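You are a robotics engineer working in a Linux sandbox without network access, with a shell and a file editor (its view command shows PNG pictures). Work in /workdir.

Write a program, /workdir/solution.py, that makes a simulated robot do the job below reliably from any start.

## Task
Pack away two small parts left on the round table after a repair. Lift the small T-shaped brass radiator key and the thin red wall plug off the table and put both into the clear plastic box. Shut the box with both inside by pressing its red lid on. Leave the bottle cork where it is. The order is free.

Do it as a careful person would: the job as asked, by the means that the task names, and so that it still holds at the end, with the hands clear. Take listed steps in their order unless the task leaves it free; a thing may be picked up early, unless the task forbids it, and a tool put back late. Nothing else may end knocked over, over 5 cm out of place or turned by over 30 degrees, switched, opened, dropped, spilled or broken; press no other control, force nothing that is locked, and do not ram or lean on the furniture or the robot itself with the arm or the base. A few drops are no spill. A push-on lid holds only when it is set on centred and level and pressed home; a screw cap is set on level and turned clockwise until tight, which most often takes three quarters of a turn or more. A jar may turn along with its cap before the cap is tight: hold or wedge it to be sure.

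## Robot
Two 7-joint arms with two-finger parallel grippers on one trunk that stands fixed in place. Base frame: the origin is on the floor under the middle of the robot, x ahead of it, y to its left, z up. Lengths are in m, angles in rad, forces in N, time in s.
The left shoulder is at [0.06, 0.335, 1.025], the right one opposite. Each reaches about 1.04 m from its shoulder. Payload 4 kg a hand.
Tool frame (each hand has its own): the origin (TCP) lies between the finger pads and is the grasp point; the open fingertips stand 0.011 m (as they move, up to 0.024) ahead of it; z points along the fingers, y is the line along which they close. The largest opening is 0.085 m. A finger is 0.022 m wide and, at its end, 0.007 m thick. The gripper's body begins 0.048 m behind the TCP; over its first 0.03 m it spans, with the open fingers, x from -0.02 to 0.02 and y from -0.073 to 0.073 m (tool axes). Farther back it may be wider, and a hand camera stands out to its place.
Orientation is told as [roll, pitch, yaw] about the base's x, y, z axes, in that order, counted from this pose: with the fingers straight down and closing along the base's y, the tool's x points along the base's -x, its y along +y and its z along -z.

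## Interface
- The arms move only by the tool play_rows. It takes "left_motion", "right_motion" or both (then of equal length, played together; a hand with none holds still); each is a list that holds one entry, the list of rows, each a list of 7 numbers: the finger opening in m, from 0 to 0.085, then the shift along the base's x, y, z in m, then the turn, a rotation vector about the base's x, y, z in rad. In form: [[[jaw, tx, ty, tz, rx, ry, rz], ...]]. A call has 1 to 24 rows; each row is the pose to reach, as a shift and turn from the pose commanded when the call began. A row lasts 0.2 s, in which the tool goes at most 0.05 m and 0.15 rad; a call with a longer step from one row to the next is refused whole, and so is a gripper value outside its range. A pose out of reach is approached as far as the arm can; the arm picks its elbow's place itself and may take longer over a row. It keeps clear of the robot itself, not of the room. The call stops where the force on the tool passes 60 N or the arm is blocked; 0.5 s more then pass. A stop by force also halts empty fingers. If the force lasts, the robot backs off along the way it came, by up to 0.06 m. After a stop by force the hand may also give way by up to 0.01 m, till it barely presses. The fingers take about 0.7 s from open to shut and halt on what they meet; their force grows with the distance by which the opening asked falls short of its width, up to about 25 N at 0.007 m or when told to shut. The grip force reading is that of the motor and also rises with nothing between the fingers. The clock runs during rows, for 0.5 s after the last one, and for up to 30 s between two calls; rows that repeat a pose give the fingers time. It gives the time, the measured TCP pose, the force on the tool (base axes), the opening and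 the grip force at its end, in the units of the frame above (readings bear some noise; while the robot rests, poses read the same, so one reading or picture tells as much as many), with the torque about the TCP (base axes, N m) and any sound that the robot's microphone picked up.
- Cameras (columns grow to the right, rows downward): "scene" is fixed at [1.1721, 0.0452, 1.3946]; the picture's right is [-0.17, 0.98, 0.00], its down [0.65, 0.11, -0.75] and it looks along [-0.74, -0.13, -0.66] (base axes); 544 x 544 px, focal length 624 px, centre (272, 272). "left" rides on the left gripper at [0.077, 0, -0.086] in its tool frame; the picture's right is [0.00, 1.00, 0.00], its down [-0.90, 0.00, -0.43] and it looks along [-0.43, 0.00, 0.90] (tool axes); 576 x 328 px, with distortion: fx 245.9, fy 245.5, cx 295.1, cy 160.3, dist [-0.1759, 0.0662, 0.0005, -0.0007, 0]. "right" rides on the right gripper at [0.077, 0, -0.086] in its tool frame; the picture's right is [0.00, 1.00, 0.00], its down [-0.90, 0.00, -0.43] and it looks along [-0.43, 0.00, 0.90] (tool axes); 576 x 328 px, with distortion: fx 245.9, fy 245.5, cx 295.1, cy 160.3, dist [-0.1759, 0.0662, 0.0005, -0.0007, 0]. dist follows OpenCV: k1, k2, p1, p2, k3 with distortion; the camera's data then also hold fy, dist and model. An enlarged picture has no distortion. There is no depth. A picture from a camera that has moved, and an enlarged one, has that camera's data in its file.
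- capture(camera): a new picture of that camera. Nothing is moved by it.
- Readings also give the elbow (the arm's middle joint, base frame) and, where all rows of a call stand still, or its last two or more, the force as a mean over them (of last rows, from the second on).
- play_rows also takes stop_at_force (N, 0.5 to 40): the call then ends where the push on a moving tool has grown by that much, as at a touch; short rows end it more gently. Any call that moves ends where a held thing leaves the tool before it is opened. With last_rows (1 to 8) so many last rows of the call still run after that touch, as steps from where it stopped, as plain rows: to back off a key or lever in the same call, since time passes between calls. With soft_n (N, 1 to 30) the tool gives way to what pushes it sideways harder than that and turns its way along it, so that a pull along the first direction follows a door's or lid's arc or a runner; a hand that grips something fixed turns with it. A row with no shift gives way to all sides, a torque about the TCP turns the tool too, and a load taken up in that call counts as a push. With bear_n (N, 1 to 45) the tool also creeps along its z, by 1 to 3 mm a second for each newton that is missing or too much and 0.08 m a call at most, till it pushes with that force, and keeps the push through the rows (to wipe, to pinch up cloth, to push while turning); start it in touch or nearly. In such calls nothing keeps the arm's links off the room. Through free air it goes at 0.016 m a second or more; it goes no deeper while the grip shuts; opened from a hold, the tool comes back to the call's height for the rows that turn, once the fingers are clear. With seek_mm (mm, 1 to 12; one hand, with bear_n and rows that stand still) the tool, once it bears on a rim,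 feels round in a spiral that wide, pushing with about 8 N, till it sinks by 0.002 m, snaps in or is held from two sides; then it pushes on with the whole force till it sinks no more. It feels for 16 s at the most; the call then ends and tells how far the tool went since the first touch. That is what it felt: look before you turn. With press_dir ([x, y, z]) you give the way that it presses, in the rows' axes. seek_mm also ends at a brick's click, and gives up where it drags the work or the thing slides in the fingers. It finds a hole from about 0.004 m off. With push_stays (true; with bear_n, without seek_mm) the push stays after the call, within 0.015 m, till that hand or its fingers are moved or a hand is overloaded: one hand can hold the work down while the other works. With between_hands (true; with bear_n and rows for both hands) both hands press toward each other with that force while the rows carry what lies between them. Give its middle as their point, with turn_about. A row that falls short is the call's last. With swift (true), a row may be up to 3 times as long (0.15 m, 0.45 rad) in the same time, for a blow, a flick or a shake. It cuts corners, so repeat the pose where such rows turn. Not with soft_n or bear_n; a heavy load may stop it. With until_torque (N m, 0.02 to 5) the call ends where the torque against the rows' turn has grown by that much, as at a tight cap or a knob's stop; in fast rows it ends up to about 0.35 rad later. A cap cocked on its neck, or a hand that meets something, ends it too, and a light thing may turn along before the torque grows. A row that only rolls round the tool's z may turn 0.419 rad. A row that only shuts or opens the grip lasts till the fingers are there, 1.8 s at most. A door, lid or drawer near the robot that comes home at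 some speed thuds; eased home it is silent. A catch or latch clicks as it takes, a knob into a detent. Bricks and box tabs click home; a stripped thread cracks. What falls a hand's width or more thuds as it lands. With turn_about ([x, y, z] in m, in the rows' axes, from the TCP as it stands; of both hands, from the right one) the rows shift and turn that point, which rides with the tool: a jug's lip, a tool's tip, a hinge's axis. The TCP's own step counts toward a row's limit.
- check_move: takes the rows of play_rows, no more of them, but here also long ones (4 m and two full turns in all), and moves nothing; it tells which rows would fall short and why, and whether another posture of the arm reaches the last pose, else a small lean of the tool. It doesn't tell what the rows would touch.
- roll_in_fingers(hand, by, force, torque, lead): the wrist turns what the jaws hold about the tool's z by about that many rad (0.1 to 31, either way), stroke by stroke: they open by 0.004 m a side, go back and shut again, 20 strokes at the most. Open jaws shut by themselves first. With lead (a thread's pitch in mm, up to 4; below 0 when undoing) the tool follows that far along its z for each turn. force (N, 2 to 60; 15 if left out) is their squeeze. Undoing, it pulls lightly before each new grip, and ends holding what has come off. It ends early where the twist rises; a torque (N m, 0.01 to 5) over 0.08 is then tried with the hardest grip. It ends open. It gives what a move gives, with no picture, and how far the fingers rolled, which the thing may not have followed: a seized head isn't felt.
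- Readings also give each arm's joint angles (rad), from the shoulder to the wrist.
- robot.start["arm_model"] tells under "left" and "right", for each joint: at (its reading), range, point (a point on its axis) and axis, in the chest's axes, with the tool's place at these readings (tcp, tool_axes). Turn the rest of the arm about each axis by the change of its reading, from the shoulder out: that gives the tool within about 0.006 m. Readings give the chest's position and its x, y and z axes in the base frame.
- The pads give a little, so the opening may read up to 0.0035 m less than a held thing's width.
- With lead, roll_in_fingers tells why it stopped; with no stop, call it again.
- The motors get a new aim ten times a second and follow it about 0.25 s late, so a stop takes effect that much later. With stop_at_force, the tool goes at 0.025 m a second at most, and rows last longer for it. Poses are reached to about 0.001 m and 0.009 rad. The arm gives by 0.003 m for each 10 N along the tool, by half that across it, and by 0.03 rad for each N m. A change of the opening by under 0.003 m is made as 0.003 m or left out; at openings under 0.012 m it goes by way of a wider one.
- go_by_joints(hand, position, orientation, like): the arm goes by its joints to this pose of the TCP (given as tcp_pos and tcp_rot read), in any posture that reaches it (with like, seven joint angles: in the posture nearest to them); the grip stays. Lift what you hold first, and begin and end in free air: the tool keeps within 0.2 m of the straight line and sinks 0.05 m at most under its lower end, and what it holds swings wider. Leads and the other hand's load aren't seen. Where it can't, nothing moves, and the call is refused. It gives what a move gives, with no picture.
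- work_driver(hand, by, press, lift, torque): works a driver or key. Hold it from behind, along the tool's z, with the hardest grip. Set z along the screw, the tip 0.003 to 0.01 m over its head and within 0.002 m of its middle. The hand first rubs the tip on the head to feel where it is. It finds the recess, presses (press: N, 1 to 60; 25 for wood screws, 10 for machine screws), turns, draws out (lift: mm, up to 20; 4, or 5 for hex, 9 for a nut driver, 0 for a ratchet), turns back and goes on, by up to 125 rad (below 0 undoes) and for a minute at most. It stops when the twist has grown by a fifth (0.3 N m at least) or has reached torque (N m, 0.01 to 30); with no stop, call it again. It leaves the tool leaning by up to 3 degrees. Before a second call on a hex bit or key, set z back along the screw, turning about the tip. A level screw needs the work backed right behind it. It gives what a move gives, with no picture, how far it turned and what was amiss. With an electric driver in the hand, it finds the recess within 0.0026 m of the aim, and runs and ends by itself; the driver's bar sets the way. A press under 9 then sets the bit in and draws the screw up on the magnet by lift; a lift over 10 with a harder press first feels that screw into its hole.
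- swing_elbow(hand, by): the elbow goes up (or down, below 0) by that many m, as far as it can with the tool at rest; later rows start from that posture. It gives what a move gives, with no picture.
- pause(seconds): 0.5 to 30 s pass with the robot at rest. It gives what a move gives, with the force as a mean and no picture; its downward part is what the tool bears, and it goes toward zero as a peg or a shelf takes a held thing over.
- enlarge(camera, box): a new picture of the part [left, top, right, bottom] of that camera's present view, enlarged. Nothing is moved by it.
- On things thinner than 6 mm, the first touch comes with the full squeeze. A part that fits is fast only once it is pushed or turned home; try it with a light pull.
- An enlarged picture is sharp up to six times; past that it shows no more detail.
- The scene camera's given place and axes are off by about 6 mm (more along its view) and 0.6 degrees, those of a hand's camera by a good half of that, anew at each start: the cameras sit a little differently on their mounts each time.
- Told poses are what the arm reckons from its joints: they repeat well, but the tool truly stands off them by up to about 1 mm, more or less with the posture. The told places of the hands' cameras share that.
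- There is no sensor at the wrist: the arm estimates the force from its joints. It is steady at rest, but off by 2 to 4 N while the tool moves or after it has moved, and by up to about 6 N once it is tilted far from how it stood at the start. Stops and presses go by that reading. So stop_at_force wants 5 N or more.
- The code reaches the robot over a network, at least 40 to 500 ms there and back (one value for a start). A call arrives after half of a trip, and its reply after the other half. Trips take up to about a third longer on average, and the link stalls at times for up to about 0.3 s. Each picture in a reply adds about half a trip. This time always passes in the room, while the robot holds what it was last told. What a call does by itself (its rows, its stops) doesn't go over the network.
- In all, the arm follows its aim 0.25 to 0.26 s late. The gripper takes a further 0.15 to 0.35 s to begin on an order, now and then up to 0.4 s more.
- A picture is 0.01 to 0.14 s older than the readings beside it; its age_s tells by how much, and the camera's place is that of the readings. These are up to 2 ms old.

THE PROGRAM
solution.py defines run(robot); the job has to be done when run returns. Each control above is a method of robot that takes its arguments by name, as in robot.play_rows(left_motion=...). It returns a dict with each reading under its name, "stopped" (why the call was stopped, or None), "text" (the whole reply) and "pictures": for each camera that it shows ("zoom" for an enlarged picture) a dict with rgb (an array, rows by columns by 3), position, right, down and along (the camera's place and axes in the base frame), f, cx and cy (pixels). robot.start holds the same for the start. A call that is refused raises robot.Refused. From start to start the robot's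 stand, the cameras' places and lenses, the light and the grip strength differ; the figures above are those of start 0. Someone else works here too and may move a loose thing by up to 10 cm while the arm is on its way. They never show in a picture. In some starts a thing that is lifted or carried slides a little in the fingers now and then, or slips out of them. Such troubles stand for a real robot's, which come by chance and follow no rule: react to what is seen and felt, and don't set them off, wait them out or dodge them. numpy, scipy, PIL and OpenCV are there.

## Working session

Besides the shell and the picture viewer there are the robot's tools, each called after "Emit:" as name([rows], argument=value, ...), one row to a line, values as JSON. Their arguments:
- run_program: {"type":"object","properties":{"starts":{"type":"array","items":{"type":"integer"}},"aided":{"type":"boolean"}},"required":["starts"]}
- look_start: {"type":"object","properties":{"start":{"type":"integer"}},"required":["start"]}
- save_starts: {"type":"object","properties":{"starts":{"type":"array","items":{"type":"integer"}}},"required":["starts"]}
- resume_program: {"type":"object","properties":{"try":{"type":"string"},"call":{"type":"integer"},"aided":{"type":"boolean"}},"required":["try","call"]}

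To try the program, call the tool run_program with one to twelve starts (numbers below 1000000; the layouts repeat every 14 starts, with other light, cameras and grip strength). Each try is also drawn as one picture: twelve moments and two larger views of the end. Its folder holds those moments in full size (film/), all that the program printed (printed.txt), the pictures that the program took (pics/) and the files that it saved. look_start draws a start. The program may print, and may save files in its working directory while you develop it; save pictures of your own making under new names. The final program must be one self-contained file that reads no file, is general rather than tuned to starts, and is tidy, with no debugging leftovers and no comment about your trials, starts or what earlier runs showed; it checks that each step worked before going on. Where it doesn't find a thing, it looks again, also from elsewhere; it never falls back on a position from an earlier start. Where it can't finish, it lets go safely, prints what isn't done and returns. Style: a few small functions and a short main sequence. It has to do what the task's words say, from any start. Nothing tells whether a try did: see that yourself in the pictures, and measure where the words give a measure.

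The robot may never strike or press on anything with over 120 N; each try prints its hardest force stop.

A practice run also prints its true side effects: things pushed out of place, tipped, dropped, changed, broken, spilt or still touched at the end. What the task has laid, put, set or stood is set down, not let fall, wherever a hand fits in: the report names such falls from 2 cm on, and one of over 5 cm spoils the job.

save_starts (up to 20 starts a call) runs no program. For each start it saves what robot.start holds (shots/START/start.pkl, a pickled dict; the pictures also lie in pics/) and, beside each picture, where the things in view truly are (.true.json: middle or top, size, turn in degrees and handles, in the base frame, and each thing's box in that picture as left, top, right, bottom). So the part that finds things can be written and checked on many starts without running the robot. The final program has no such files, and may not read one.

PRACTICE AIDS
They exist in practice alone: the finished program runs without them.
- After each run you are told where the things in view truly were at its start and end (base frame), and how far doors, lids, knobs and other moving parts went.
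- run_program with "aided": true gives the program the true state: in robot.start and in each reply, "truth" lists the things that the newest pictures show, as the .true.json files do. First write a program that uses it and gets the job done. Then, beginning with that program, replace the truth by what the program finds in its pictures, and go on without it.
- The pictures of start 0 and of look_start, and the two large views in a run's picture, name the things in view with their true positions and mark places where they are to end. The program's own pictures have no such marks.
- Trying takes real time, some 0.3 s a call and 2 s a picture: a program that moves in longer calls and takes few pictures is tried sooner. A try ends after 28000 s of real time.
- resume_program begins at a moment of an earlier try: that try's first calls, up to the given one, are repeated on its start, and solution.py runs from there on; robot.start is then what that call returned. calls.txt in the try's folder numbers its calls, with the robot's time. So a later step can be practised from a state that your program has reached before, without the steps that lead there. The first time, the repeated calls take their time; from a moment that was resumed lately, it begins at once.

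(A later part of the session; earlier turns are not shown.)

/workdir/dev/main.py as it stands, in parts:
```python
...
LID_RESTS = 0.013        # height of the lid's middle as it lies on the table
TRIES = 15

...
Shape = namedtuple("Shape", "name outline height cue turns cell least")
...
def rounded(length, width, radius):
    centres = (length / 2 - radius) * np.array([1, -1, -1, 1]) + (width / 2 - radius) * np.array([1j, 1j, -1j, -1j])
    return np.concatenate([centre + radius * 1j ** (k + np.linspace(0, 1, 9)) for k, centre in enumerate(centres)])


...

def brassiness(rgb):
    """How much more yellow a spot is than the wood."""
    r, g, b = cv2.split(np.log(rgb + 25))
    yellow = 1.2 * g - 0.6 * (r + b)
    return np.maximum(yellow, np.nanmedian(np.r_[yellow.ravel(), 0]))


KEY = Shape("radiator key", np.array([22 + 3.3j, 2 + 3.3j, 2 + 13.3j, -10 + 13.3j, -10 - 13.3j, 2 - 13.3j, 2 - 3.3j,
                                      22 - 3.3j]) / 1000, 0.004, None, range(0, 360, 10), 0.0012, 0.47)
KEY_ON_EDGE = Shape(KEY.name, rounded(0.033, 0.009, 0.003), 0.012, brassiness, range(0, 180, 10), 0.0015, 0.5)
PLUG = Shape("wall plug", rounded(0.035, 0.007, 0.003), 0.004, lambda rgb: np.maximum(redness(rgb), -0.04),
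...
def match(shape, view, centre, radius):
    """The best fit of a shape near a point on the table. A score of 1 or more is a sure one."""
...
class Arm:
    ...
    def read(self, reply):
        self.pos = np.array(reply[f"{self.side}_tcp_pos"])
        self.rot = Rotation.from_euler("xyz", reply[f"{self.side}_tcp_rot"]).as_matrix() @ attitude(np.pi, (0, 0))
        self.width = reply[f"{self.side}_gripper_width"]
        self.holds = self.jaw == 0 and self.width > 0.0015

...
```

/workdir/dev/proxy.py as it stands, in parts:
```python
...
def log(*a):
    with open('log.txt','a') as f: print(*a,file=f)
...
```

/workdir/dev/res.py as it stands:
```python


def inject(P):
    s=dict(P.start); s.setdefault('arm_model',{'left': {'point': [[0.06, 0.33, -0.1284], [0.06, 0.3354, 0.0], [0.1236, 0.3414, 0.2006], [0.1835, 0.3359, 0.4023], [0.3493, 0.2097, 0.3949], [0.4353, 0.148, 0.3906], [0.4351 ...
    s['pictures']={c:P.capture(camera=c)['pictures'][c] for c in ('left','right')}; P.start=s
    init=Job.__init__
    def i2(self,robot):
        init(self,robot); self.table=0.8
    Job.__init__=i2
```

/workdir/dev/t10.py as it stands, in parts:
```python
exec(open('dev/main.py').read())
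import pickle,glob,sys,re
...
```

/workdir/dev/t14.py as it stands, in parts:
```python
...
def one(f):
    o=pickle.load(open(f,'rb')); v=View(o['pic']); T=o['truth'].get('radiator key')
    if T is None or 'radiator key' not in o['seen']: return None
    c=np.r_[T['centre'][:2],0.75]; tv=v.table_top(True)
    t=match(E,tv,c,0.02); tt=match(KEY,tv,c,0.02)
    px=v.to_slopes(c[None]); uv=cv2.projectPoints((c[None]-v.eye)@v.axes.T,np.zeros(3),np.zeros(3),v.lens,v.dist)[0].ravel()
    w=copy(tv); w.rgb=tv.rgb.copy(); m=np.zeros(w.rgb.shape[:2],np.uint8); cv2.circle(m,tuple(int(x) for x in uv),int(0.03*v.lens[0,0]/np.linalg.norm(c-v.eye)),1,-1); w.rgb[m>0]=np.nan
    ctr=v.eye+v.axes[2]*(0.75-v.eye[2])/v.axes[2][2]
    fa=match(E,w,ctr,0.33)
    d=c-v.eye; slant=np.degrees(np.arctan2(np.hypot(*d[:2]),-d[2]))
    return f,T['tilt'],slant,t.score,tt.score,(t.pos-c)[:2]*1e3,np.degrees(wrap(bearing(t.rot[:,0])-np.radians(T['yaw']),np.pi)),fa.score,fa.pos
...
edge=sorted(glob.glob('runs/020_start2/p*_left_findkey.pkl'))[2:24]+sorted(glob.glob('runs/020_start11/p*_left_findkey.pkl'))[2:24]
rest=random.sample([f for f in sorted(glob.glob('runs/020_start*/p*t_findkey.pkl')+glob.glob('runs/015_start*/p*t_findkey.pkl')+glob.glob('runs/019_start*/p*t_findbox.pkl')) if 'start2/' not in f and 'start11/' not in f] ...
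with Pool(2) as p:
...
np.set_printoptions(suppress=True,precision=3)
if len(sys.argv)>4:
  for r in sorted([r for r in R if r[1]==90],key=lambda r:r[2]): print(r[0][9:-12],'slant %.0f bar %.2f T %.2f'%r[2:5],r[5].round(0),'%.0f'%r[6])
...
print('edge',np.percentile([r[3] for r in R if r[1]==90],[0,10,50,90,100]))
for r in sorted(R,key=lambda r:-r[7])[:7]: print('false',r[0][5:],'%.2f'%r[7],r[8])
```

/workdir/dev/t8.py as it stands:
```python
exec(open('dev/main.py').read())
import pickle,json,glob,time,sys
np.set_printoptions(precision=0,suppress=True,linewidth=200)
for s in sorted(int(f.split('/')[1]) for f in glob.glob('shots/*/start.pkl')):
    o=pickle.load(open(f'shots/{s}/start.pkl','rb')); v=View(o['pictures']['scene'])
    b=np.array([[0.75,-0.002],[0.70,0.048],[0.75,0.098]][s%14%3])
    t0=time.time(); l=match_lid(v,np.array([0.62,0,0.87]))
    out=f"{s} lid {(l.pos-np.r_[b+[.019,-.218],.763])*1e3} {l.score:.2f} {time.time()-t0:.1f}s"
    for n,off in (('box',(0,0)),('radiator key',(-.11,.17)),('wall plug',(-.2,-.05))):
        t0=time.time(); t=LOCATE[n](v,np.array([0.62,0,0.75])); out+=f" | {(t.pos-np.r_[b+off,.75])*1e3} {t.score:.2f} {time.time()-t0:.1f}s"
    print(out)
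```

View /tmp/m1.png

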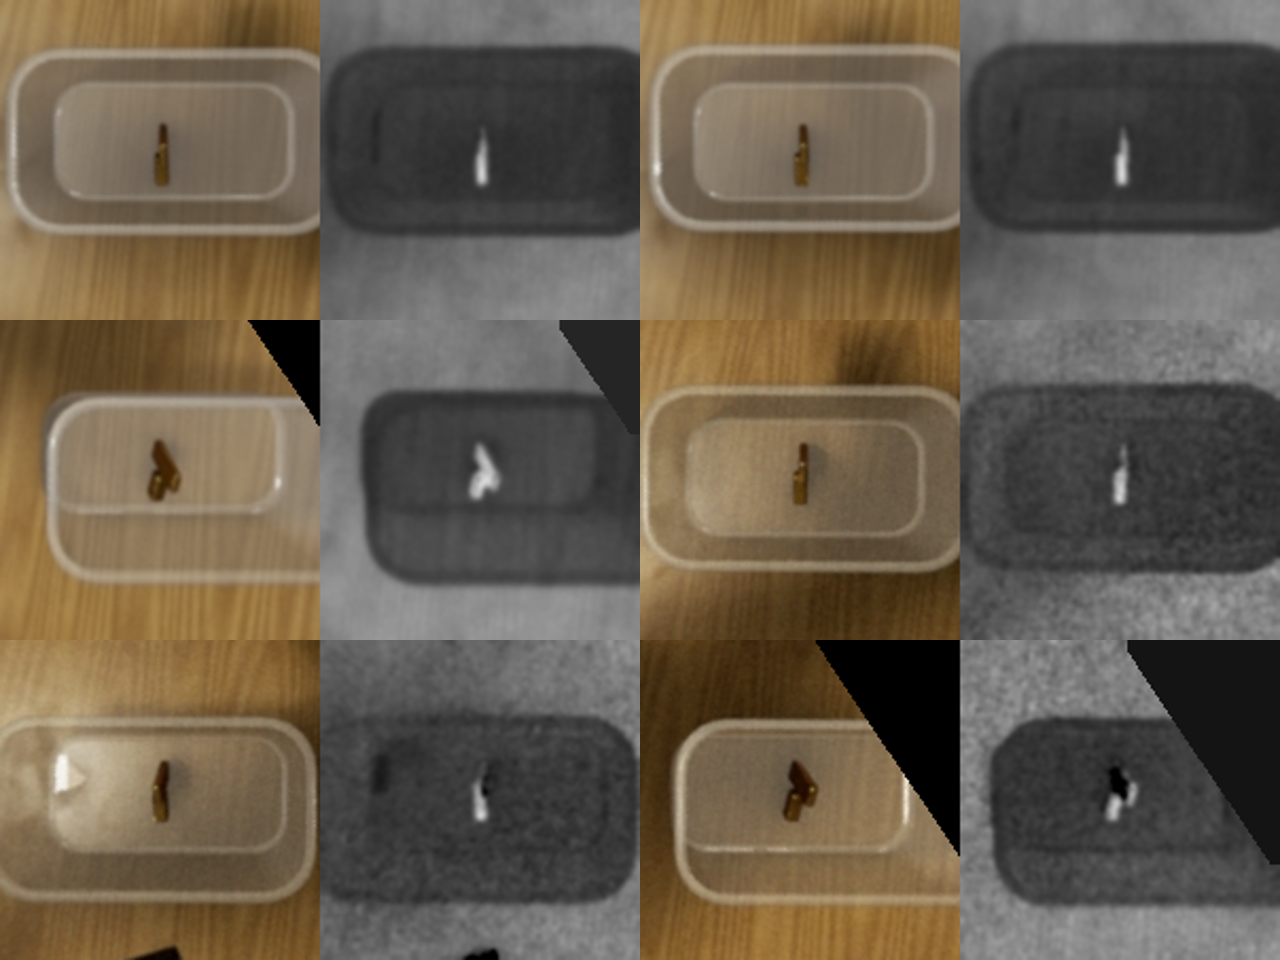

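```bash
cd /workdir; python3 - <<'EOF'
s=open('dev/main.py').read()
a=s.index('def brassiness'); b=s.index('KEY = Shape(')
s=s[:a]+'''def brassiness(rgb):
    """How much more yellow a spot is than its surroundings."""
    r, g, b = cv2.split(np.log(rgb + 25))
    yellow = 1.2 * g - 0.6 * (r + b)
    surroundings = cv2.medianBlur(np.uint8(np.clip(np.nan_to_num(yellow) * 400 + 64, 0, 255)), 25)
    return np.maximum(yellow - (np.float32(surroundings) - 64) / 400, 0)


'''+s[b:]
open('dev/main.py','w').write(s)
s=open('dev/t14.py').read()
a=s.index('def brass'); b=s.index('def one')
s=s[:a]+"E=KEY_ON_EDGE._replace(outline=rounded(0.033,float(sys.argv[1]),0.003))\n"+s[b:]
s=s.replace("t=match(E,tv,c,0.02)","t=match(E,tv,c,0.06)").replace('len(sys.argv)>4','1')
s=s.replace("rest=random","edge+=sorted(glob.glob('runs/02[23]_start*/p0[3-9]*_left_findkey.pkl'))\nrest=random").replace('[:7]: print','[:10]: print')
open('dev/t14.py','w').write(s)
EOF
for w in 0.009 0.008; do echo == $w; python3 dev/t14.py $w | awk '/slant/{if($3<26) printf "%s:%s ", $3,$5; next} {print}'; done
```

```text
== 0.009
1:1.38 1:1.27 1:1.42 1:1.37 1:1.40 1:1.37 1:1.28 2:1.44 2:1.33 2:1.21 2:1.42 2:1.31 2:1.34 3:1.27 3:1.27 3:1.32 3:1.35 6:1.21 7:1.10 7:1.42 7:1.44 9:1.34 9:1.14 12:1.11 13:1.12 13:1.71 14:1.23 14:1.10 15:1.40 16:1.46 19:0.93 19:0.93 21:1.61 22:1.30 22:1.26 22:1.24 24:1.58 25:0.98 25:1.02 flat [0.295 1.083 1.386 1.489 1.541]
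edge [0.    0.    0.994 1.419 1.714]
false 022_start2/p090_left_findkey.pkl 1.16 [1.278 0.069 0.75 ]
false 023_start11/p068_left_findkey.pkl 1.07 [1.258 0.218 0.75 ]
false 020_start11/p055_left_findkey.pkl 1.00 [1.032 0.102 0.75 ]
false 023_start11/p070_left_findkey.pkl 0.96 [1.266 0.169 0.75 ]
false 023_start11/p072_left_findkey.pkl 0.89 [ 0.803 -0.049  0.75 ]
false 020_start1/p083_left_findkey.pkl 0.82 [0.803 0.037 0.75 ]
false 020_start1/p136_left_findkey.pkl 0.82 [0.804 0.035 0.75 ]
false 020_start1/p127_left_findkey.pkl 0.81 [0.804 0.041 0.75 ]
false 020_start7/p040_left_findkey.pkl 0.81 [0.809 0.02  0.75 ]
false 020_start1/p042_left_findkey.pkl 0.81 [0.802 0.036 0.75 ]
== 0.008
1:1.41 1:1.36 1:1.47 1:1.45 1:1.45 1:1.42 1:1.36 2:1.56 2:1.25 2:1.13 2:1.49 2:1.37 2:1.38 3:1.36 3:1.37 3:1.27 3:1.44 6:1.29 7:1.22 7:1.37 7:1.41 9:1.47 9:1.26 12:1.21 13:1.19 13:1.75 14:1.25 14:1.12 15:1.44 16:1.36 19:0.91 19:0.93 21:1.61 22:1.30 22:1.28 22:1.26 24:1.54 25:1.03 25:1.06 flat [0.291 1.081 1.347 1.462 1.546]
edge [0.    0.    1.034 1.463 1.745]
false 022_start2/p090_left_findkey.pkl 1.18 [1.278 0.069 0.75 ]
false 023_start11/p068_left_findkey.pkl 1.08 [1.258 0.218 0.75 ]
false 020_start11/p055_left_findkey.pkl 1.01 [1.032 0.102 0.75 ]
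false 023_start11/p070_left_findkey.pkl 0.98 [1.266 0.169 0.75 ]
false 023_start11/p072_left_findkey.pkl 0.90 [ 0.803 -0.049  0.75 ]
false 020_start11/p059_left_findkey.pkl 0.87 [ 1.345 -0.164  0.75 ]
false 020_start5/p038_left_findkey.pkl 0.82 [0.707 0.144 0.75 ]
false 020_start1/p042_left_findkey.pkl 0.81 [0.802 0.036 0.75 ]
false 020_start1/p083_left_findkey.pkl 0.81 [0.803 0.037 0.75 ]
false 020_start1/p136_left_findkey.pkl 0.80 [0.804 0.035 0.75 ]
```

```bash
cd /workdir; sed -i 's/rounded(0.033, 0.009, 0.003), 0.012, brassiness, range(0, 180, 10), 0.0015, 0.5)/rounded(0.033, 0.008, 0.003), 0.012, brassiness, range(0, 180, 10), 0.0015, 0.52)/' dev/main.py; grep -n KEY_ON_EDGE dev/main.py; python3 dev/t8.py | awk -F'|' '{print $3}' | head -20; cat dev/main.py dev/proxy.py dev/res.py dev/wrap.py | sed 's/^TRIES = 15/TRIES = 8/' > solution.py; python3 -c "import solution"
```

```text
150:KEY_ON_EDGE = Shape(KEY.name, rounded(0.033, 0.008, 0.003), 0.012, brassiness, range(0, 180, 10), 0.0015, 0.52)
249:    return flat if flat.score > 1 else max(flat, search(KEY_ON_EDGE, view, centre), key=lambda t: t.score)
 [-8.  7.  0.] 1.47 1.1s 
 [5. 4. 0.] 1.31 1.1s 
 [-4.  2.  0.] 1.49 1.2s 
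 [-4.  4.  0.] 1.45 1.2s 
 [-11.   5.   0.] 1.31 1.2s 
 [  0. -10.   0.] 1.51 1.1s 
 [-7. -6.  0.] 1.18 1.1s 
 [-12.   3.   0.] 1.18 1.0s 
 [-3. -0.  0.] 1.60 1.2s 
 [-9.  2.  0.] 1.76 1.1s 
 [-4. -2.  0.] 1.41 1.3s 
 [-3. -8.  0.] 1.19 1.3s 
 [-54.  55.   0.] 1.24 1.3s 
 [46. 69.  0.] 1.37 1.3s 
 [-6. 12.  0.] 1.21 1.2s 
 [0. 9. 0.] 1.45 1.2s 
 [-10.  10.   0.] 1.53 1.2s 
 [-10.  12.   0.] 1.12 1.2s 
 [-10.  10.   0.] 1.04 1.0s 
 [ 0. -6.  0.] 1.64 1.0s 
```

Emit:
resume_program(try="runs/020_start2", call=33, aided=true)

```text
start 2: the program ran to its end; ended at 205 s after 108 calls; force stops 0; side effects: none; picture: runs/024_start2/film.png
truly, at the start (base frame, m): radiator key middle [0.64, 0.268, 0.754], turned 0.0 degrees; food box middle [0.75, 0.098, 0.78], turned 0.0 degrees; wall plug middle [0.55, 0.048, 0.753], turned 0.0 degrees
truly, at the end (base frame, m): radiator key middle [0.741, 0.103, 0.765], turned 90.0 degrees; food box middle [0.748, 0.099, 0.78], turned 0.0 degrees; wall plug middle [0.787, 0.097, 0.757], turned -90.0 degrees; lid middle [0.748, 0.099, 0.809], turned 0.0 degrees; cork middle [0.8, 0.298, 0.764], turned 0.0 degrees
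Both parts are in the box and its lid is on.
```

Emit:
resume_program(try="runs/020_start11", call=33, aided=true)

```text
start 11: the program ran to its end; ended at 257 s after 135 calls; force stops 0; side effects: none; picture: runs/025_start11/film.png
truly, at the start (base frame, m): radiator key middle [0.64, 0.268, 0.754], turned 0.0 degrees; food box middle [0.75, 0.098, 0.78], turned 0.0 degrees; wall plug middle [0.55, 0.048, 0.753], turned 0.0 degrees; cork middle [0.8, 0.298, 0.764], turned 0.0 degrees
truly, at the end (base frame, m): radiator key middle [0.74, 0.099, 0.759], turned 34.0 degrees; food box middle [0.752, 0.097, 0.78], turned -2.0 degrees; wall plug middle [0.796, 0.089, 0.757], turned -92.0 degrees; cork middle [0.8, 0.298, 0.764], turned 0.0 degrees; lid middle [0.752, 0.097, 0.809], turned -2.0 degrees
slide [ 0.    -0.047]
slide [-0.001  0.05 ]
Both parts are in the box and its lid is on.
```

```bash
cd /workdir; awk 'length>120{print FILENAME": "FNR": "length}' dev/main.py; python3 -m pyflakes dev/main.py 2>&1 | head; sed -n 1,36p dev/main.py; sed -n 120,158p dev/main.py; sed -n 395,420p dev/main.py; sed -n 455,765p dev/main.py
```

```text
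dev/main.py: 628: 121
python3.13: No module named pyflakes
"""Puts the radiator key and the wall plug into the plastic box and presses its red lid on."""
from collections import namedtuple
from copy import copy
from functools import partial
from itertools import product

import cv2
import numpy as np
from scipy.ndimage import map_coordinates
from scipy.optimize import least_squares, minimize
from scipy.spatial import ConvexHull
from scipy.spatial.transform import Rotation

UP = np.array([0.0, 0.0, 1.0])
OPEN = 0.085
FINGERTIP = 0.024        # ahead of the TCP
REACH = 0.712            # from shoulder to wrist
SIGHT = 0.29             # between the fingers and a line of sight that clears them
LOOK_FROM = 0.30
CARRY = 0.115            # height of the TCP over the table while it travels
HOVER = 0.022            # the last stretch, which is covered by touch
ELBOW_ROOM = 0.05        # that a part needs beside the box to be picked up
LID_RESTS = 0.013        # height of the lid's middle as it lies on the table
TRIES = 15

# The lid's way onto the rim: its leading corner's offset from its seat in mm (outward along the box, outward
# across it, up), then its roll and pitch about that corner. The corner is hooked over the rim and draws the box
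# snugly into it, and it keeps drawing while first the long side and then the rest of the lid come down.
SEATING = np.array([[5, 5, 24, 0.13, 0.065], [5, 5, 2, 0.13, 0.065], [-4, -4, 2, 0.13, 0.065],
                    [-8, -7, 2, 0.13, 0], [-8, -11, 2, 0, 0], [-8, -12, -6, 0, 0]])

Shape = namedtuple("Shape", "name outline height cue turns cell least")
Thing = namedtuple("Thing", "pos rot score shape", defaults=[1.0, None])
Grasp = namedtuple("Grasp", "pos rot jaw")


    return np.max([abs(x) - half_x, abs(y) - half_y, -back], axis=0).min()


# Seeing

def redness(rgb):
    """Above 0 on red things, about 0 on grey ones, below 0 on wood."""
    r, g, b = cv2.split(rgb)
    return ((r - g) - 0.7 * (r - b)) / (r + 20)


def is_red(rgb):
    return (redness(rgb) > 0.03) & (rgb[..., 0] - rgb[..., 1] > 22)


def paleness(rgb):
    r, _, b = cv2.split(np.log(rgb + 10))
    return 1.3 * b - r


def brassiness(rgb):
    """How much more yellow a spot is than its surroundings."""
    r, g, b = cv2.split(np.log(rgb + 25))
    yellow = 1.2 * g - 0.6 * (r + b)
    surroundings = cv2.medianBlur(np.uint8(np.clip(np.nan_to_num(yellow) * 400 + 64, 0, 255)), 25)
    return np.maximum(yellow - (np.float32(surroundings) - 64) / 400, 0)


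KEY = Shape("radiator key", np.array([22 + 3.3j, 2 + 3.3j, 2 + 13.3j, -10 + 13.3j, -10 - 13.3j, 2 - 13.3j, 2 - 3.3j,
                                      22 - 3.3j]) / 1000, 0.004, None, range(0, 360, 10), 0.0012, 0.47)
KEY_ON_EDGE = Shape(KEY.name, rounded(0.033, 0.008, 0.003), 0.012, brassiness, range(0, 180, 10), 0.0015, 0.52)
PLUG = Shape("wall plug", rounded(0.035, 0.007, 0.003), 0.004, lambda rgb: np.maximum(redness(rgb), -0.04),
             range(0, 180, 10), 0.0015, 0.68)
BOX = Shape("box", rounded(0.162, 0.09, 0.026), 0.061, paleness, range(-88, 92, 4), 0.003, 0.76)
BOX_WALLS = stack(np.r_[trace(BOX.outline, 0.004)[0], trace(rounded(0.152, 0.08, 0.021), 0.004)[0]],
                  np.linspace(0, BOX.height, 7))
LID_BODY = np.r_[stack(trace(rounded(0.171, 0.0988, 0.03), 0.004)[0], [-0.0085, 0.007]),
                 stack(trace(rounded(0.168, 0.0958, 0.0285), 0.004)[0], [0.0085])]

        self.grip(self.width + 0.01)
        self.rise_to(self.pos[2] + 0.02, step=0.005)

    def park(self):
        pos = self.shoulder + [0.4, 0, 0]
        if np.linalg.norm(self.pos - pos) > 0.02:
            self.move(pos, attitude(0, (0.5, 0)))


# The job

class Job:
    """The steps of the job, and where the things were last seen. A step sees and acts with one and the same hand,
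    so that the errors of its camera's mount cancel."""

    def __init__(self, robot):
        self.robot = robot
        self.arms = Arm(robot, "left"), Arm(robot, "right")
        self.table = min(arm.pos[2] for arm in self.arms) - 0.2
        self.last_seen, self.box_was_slid = {}, False
        self.box = self.box_home = self.box_in_scene = self.lid = self.lid_home = self.way_back = None

    def on_table(self, point):
        return np.r_[point[:2], self.table]

            for _ in range(4):
                view = self.look(spot, slant + 0.15 * doubts, heading)
                thing = view and LOCATE[name](view, spot)
                if not thing or thing.score < 0.85:
                    break
                if apart(thing.pos, spot) > 0.05:
                    spot = self.on_table(thing.pos)
                elif thing.score < 1:
                    doubts += 1
                else:
                    self.last_seen[name] = thing.pos
                    return thing
        raise Setback(f"the {name} is not to be seen")

    def find_box(self, slant=0.0, heading=None):
        box = self.find(BOX.name, slant, heading)
        if not self.box or (apart(box.pos, self.box.pos) > 0.035 and not self.box_was_slid):
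            self.box_home = box.pos
        self.box, self.table = box, box.pos[2]
        self.box_in_scene = match(BOX, self.view("scene"), box.pos, 0.025)

    def check_box_stayed(self):
        now = match(BOX, self.view("scene"), self.box.pos, 0.13)
        allowed = 0.008 if self.box_in_scene.score > 1 else 0.03
        expect(now.score < 1 or apart(now.pos, self.box_in_scene.pos) < allowed, "the box has moved")

    def choose(self, options, obstacles):
        """Of (grasp, drawback) pairs, the grasp that is within reach, has room and costs least."""
        def cost(option):
            grasp, drawback = option
            strain = max(self.arm.strain(grasp.pos + rise * UP, grasp.rot) for rise in (0, 0.09))
            return drawback + strain + 200 * max(0.009 - hand_gap(grasp, obstacles), 0)

        best = min(options, key=cost)
        expect(cost(best) < np.inf, "it is out of reach")
        return best[0]

    def go(self, pos, rot, **options):
        held = self.arm.holds
        free = self.arm.move(pos, rot, **options)
        expect(self.arm.holds or not held, "it has slipped out of the fingers")
        expect(free, "the hand has met something")

    def hover(self, grasp):
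        height = max(self.table + CARRY, grasp.pos[2] + 0.033)
        self.arm.rise_to(height)
        self.go(np.r_[grasp.pos[:2], height], grasp.rot, step=0.03)

    def lower(self, grasp):
        self.go(grasp.pos + HOVER * UP, grasp.rot, step=0.02, stop_at_force=10)

    def approach(self, grasp):
        """Brings empty fingers to just above a grasp and gives their camera's view from there."""
        self.arm.jaw = grasp.jaw
        self.hover(grasp)
        self.lower(grasp)
        return self.view(self.arm.side)

    def land(self, grasp):
        expect(self.arm.touch(grasp.pos - HOVER * UP, grasp.rot), "nothing was felt")

    def seize(self, grasp, way_back=None):
        self.land(grasp)
        self.arm.grip(0)
        if self.arm.width < 0.005:
            self.arm.grip(grasp.jaw)
        self.way_back = way_back or grasp
        expect(self.arm.holds, "the fingers did not catch it")
        expect(not self.arm.snapped, "the lid has snapped on")
        self.arm.rise_to(self.arm.pos[2] + 0.02, step=0.005)
        self.arm.rise_to(self.table + CARRY)
        expect(self.arm.holds, "it has slipped out of the fingers")

    def withdraw(self):
        """Sets what is still held back on the table and lifts the hand clear."""
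        if self.arm.holds:
            if not self.arm.snapped:
                pos, rot, _ = self.way_back
                self.arm.rise_to(self.table + CARRY + 0.015)
                self.arm.move(np.r_[pos[:2], self.arm.pos[2]], rot, step=0.03)
                self.arm.touch(pos - HOVER * UP, rot)
            self.arm.release()
        self.arm.rise_to(self.table + CARRY + 0.015)

    def survey(self):
        """Finds the lid, whose known size tells the height of the table, and the box."""
        for arm in self.arms:
            arm.park()
        self.take_arm_for("lid")
        self.lid = self.lid_home = self.find("lid", slant=0.35)
        self.table = self.lid.pos[2] - LID_RESTS
        self.find_box()
        return True

    def part_grasps(self, part):
        """Pinches across a part's long axis or, less gladly, along it."""
        for quarter, lean, sideways in product(range(4), np.arange(-0.4, 0.75, 0.1), (0, -0.15, 0.15)):
            heading = bearing(part.rot[:, 0]) + quarter * np.pi / 2
            rot = attitude(heading, level(heading, lean) + level(heading + np.pi / 2, sideways))
            jaw = 2 * abs((part.shape.outline / 1j ** quarter).imag).max() + 0.023
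            yield Grasp(tcp_over(part.pos, rot), rot, jaw), abs(lean) + 2 * abs(sideways) + 0.6 * (quarter % 2)

    def box_places(self, end, jaw):
        """Poses with the fingertips on the box's floor, closing along its length, best toward one end."""
        along, outward = self.box.rot[:, 0], bearing(self.box.pos - self.arm.shoulder)
        for side, lean, shift in product((-1, 1), np.arange(0, 0.75, 0.05), np.arange(-0.05, 0.051, 0.005)):
            rot = attitude(bearing(along) + side * np.pi / 2, level(outward, lean))
            pos = tcp_over(self.box.pos + shift * along + 0.004 * UP, rot)
            yield Grasp(pos, rot, jaw), 2 * lean - 25 * end * shift

    def slide_box(self, shift):
        """Slides the box over the table with the fingertips on its floor."""
        options = [(place, drawback + self.arm.strain(place.pos + shift + 0.09 * UP, place.rot))
                   for place, drawback in self.box_places(-1, 0.015)]
        place = self.choose(options, placed(BOX_WALLS, self.box))
        self.approach(place)
        self.land(place)
        self.box_was_slid = True
        self.arm.move(self.arm.pos + shift * [1, 1, 0], self.arm.rot, step=0.005, bear_n=6, press_dir=[0, 0, -1])

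    def pick_up_part(self, part):
        grasp = self.choose(self.part_grasps(part), np.r_[placed(BOX_WALLS, self.box), placed(LID_BODY, self.lid)])
        close = match(part.shape, self.approach(grasp), part.pos, 0.012)
        expect(close.score > 1, f"the {part.shape.name} is no longer under the fingers")
        self.seize(grasp._replace(pos=grasp.pos + close.pos - part.pos))

    def lay_in_box(self, end):
        place = self.choose(self.box_places(end, self.arm.width + 0.01), placed(BOX_WALLS, self.box))
        self.hover(place)
        self.check_box_stayed()
        self.lower(place)
        self.land(place)
        expect(self.arm.holds, "it has slipped out of the fingers")
        self.arm.release()

    def pack(self, name, end):
        """One go at a part. True once it is seen to lie in the box."""
        self.take_arm_for(name)
        self.find_box()
        part = self.find(name)
        gap, direction = clearance(part, self.box)
        if gap < -0.009:
            return True
        if gap < ELBOW_ROOM:
            self.slide_box((gap - ELBOW_ROOM - 0.02) * direction)
        else:
            self.pick_up_part(part)
            self.lay_in_box(end)
            self.last_seen[name] = self.box.pos
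        return False

    def return_box(self):
        """One go at sliding the box back. True once it is seen near where it stood."""
        if self.box_was_slid:
            self.find_box()
        if apart(self.box.pos, self.box_home) < 0.025:
            return True
        self.slide_box(self.box_home - self.box.pos)
        return False

    def lid_is_lying(self):
        return self.lid.pos[2] < self.table + BOX.height - 0.024 and tilt(self.lid.rot) < 0.15

    def lid_is_perched(self):
        return self.lid.pos[2] > self.table + BOX.height - 0.012 and tilt(self.lid.rot) < 0.5

    def lid_is_seated(self):
        sunk = self.seat().pos[2] - self.lid.pos[2]
        return -0.0023 < sunk < 0.0045 and tilt(self.lid.rot) < 0.07

    def seat(self):
        """Where the lid sits on the box, by the shorter turn."""
        flip = np.pi * (self.lid.rot[:, 0] @ self.box.rot[:, 0] < 0)
        return Thing(np.r_[self.box.pos[:2], self.lid_home.pos[2] - LID_RESTS + BOX.height], self.box.rot @ turn(z=flip))

    def depot(self, in_hand):
        """The pose that sets the held lid back on the table: where it last lay, but well clear of the box."""
        away = (self.lid_home.pos - self.box.pos) * [1, 1, 0]
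        pos = self.lid_home.pos + away * max(0.2 / np.linalg.norm(away) - 1, 0)
        return Grasp(*carrying(in_hand, Thing(pos, self.lid_home.rot)), 0)

    def lid_grasps(self, lid):
        """Pinches on the raised rim of a long side that the arm can also take to the box, best where the lid is
        backed: over the box's opening if it is perched there, else at its low side."""
        seat = self.seat()
        for side, heading, lean in product((-1, 1), (0, np.pi), np.arange(0.3, 0.75, 0.05)):
            rot = attitude(heading, level(heading, lean))
            pos = tcp_over(np.array([-0.005 * np.cos(heading), 0.042 * side, 0.005]), rot)
            strain = self.arm.strain(placed(pos, seat) + 0.04 * UP, seat.rot @ rot)
            unbacked = 3 * side * self.lid.rot[2, 1] * (-1 if self.lid_is_perched() else 1)
            yield Grasp(placed(pos, lid), lid.rot @ rot, 0.03), 3 * abs(lean - 0.45) + strain + unbacked

    def approach_lid(self, grasp):
        """Comes over a grasp on the lid, sees the lid from close by, and gives the grasp shifted to match."""
        lid = fit_lid(self.approach(grasp), self.lid)
        least = 1 if tilt(self.lid.rot) < 0.3 else 0.5       # a leaning lid shows only half against the wood
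        expect(lid.score > least and apart(lid.pos, self.lid.pos) < 0.01, "the lid is no longer under the fingers")
        in_hand, self.lid = relative(self.lid, grasp), lid
        return grasp._replace(pos=carrying(in_hand, lid)[0])

    def see_held_lid(self, in_hand):
        """How the lid lies in the tool's axes now, given how it lay before."""
        expect(self.arm.holds, "it has slipped out of the fingers")
        self.lid = fit_lid(self.view(self.arm.side), Thing(placed(in_hand.pos, self.arm), self.arm.rot @ in_hand.rot))
        expect(self.lid.score > 1, "the lid is not clearly seen")
        in_hand = relative(self.lid, self.arm)
        self.way_back = self.depot(in_hand)
        return in_hand

    def pick_up_lid(self):
        """Lifts the lid off the table. Gives how it lies in the hand and its leading corner: tab end, pinched side."""
        lying, lid = self.lid_is_lying(), self.lid
        if self.lid_is_perched():
            lid = lid._replace(rot=turn(z=bearing(lid.rot[:, 0])))       # it rocks level under the fingers
        grasp = self.choose(self.lid_grasps(lid), placed(BOX_WALLS, self.box))
        in_hand = relative(lid, grasp)
        if lying:
            rot = carrying(in_hand, self.seat())[1]
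            self.find_box(tilt(rot) - SIGHT, self.arm.angles(rot)[0])
        grasp = self.approach_lid(grasp)
        if lying:
            self.lid_home = self.lid
        corner = np.sign([self.lid.rot[2, 0], relative(grasp, self.lid).pos[1], 1])
        self.seize(grasp, way_back=self.depot(in_hand))
        expect(lying, "the lid lay askew and goes back on the table first")
        return self.see_held_lid(in_hand), corner

    def hook_on(self, in_hand, corner):
        """Takes the held lid along SEATING."""
        def pose(key):
            pivot, lean = corner * [0.075, 0.038, 0], turn(-corner[1] * key[3], corner[0] * key[4])
            middle = corner * key[:3] / 1000 + pivot - lean @ pivot
            return carrying(in_hand, Thing(placed(middle, seat), seat.rot @ lean))

        seat = self.seat()
        self.go(*pose(SEATING[0]), step=0.01, stop_at_force=10)
        for first, last in zip(SEATING, SEATING[1:]):
            if not self.arm.follow(map(pose, np.linspace(first, last, 8)[1:]), stop_at_force=9):
                break

    def put_lid_on(self):
        in_hand, corner = self.pick_up_lid()
        self.check_box_stayed()
        self.hover(Grasp(*carrying(in_hand, self.seat()), 0))
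        self.last_seen["lid"] = self.box.pos
        in_hand = self.see_held_lid(in_hand)
        self.hook_on(in_hand, corner)
        self.see_held_lid(in_hand)
        expect(self.arm.snapped or self.lid_is_seated(), "the lid did not go over the rim")
        drift = (self.lid.pos - self.box_home) * [1, 1, 0]
        self.arm.move(self.arm.pos - drift + 0.002 * UP, self.arm.rot, step=0.003)
        self.arm.release()

    def press(self):
        """Presses the middle of the seated lid, harder each time, until it snaps."""
        outward = bearing(self.lid.pos - self.arm.shoulder)
        rots = [attitude(outward, level(outward, lean)) for lean in np.arange(0, 0.75, 0.05)]
        options = [(Grasp(self.lid.pos + 0.005 * UP - FINGERTIP * rot[:, 2], rot, 0), 2 * tilt(rot)) for rot in rots]
        grasp = self.approach_lid(self.choose(options, self.box.pos[None]))
        self.land(grasp)
        touched = self.arm.pos
        for force in (20, 32, 45):
            if not self.arm.snapped:
                self.arm.follow([(self.arm.pos, self.arm.rot)] * 10, bear_n=force, press_dir=[0, 0, -1])
        self.arm.rise_to(touched[2] + 0.05)

    def shut(self):
        """One go at the lid. True once it has snapped and is seen on the box."""
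        self.lid = self.find("lid", slant=0.35)
        if self.lid_is_lying():
            self.lid_home, self.arm.snapped = self.lid, False
        if self.arm.snapped:
            return True
        if self.lid_is_seated():
            self.press()
        else:
            self.put_lid_on()
        return False

    def persist(self, step, *args):
        """Repeats a step, each time from a fresh look, until it sees its work done."""
        for _ in range(TRIES):
            try:
                if step(*args):
                    return True
            except (Setback, self.robot.Refused) as reason:
                print(f"Trying again: {reason}.")
            self.withdraw()
        return False


def run(robot):
    job = Job(robot)
    undone = [KEY.name, PLUG.name]
    if job.persist(job.survey):
        undone = [name for name, end in zip(undone, (-1, 1)) if not job.persist(job.pack, name, end)]
        job.persist(job.return_box)
    if not undone:
        job.take_arm_for("lid")
    shut = not undone and job.persist(job.shut)
    for arm in job.arms:
        arm.park()
    for name in undone:
        print(f"Not done: the {name} is not in the box.")
    print("Both parts are in the box and its lid is on." if shut else "Not done: the box is not shut.")
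```

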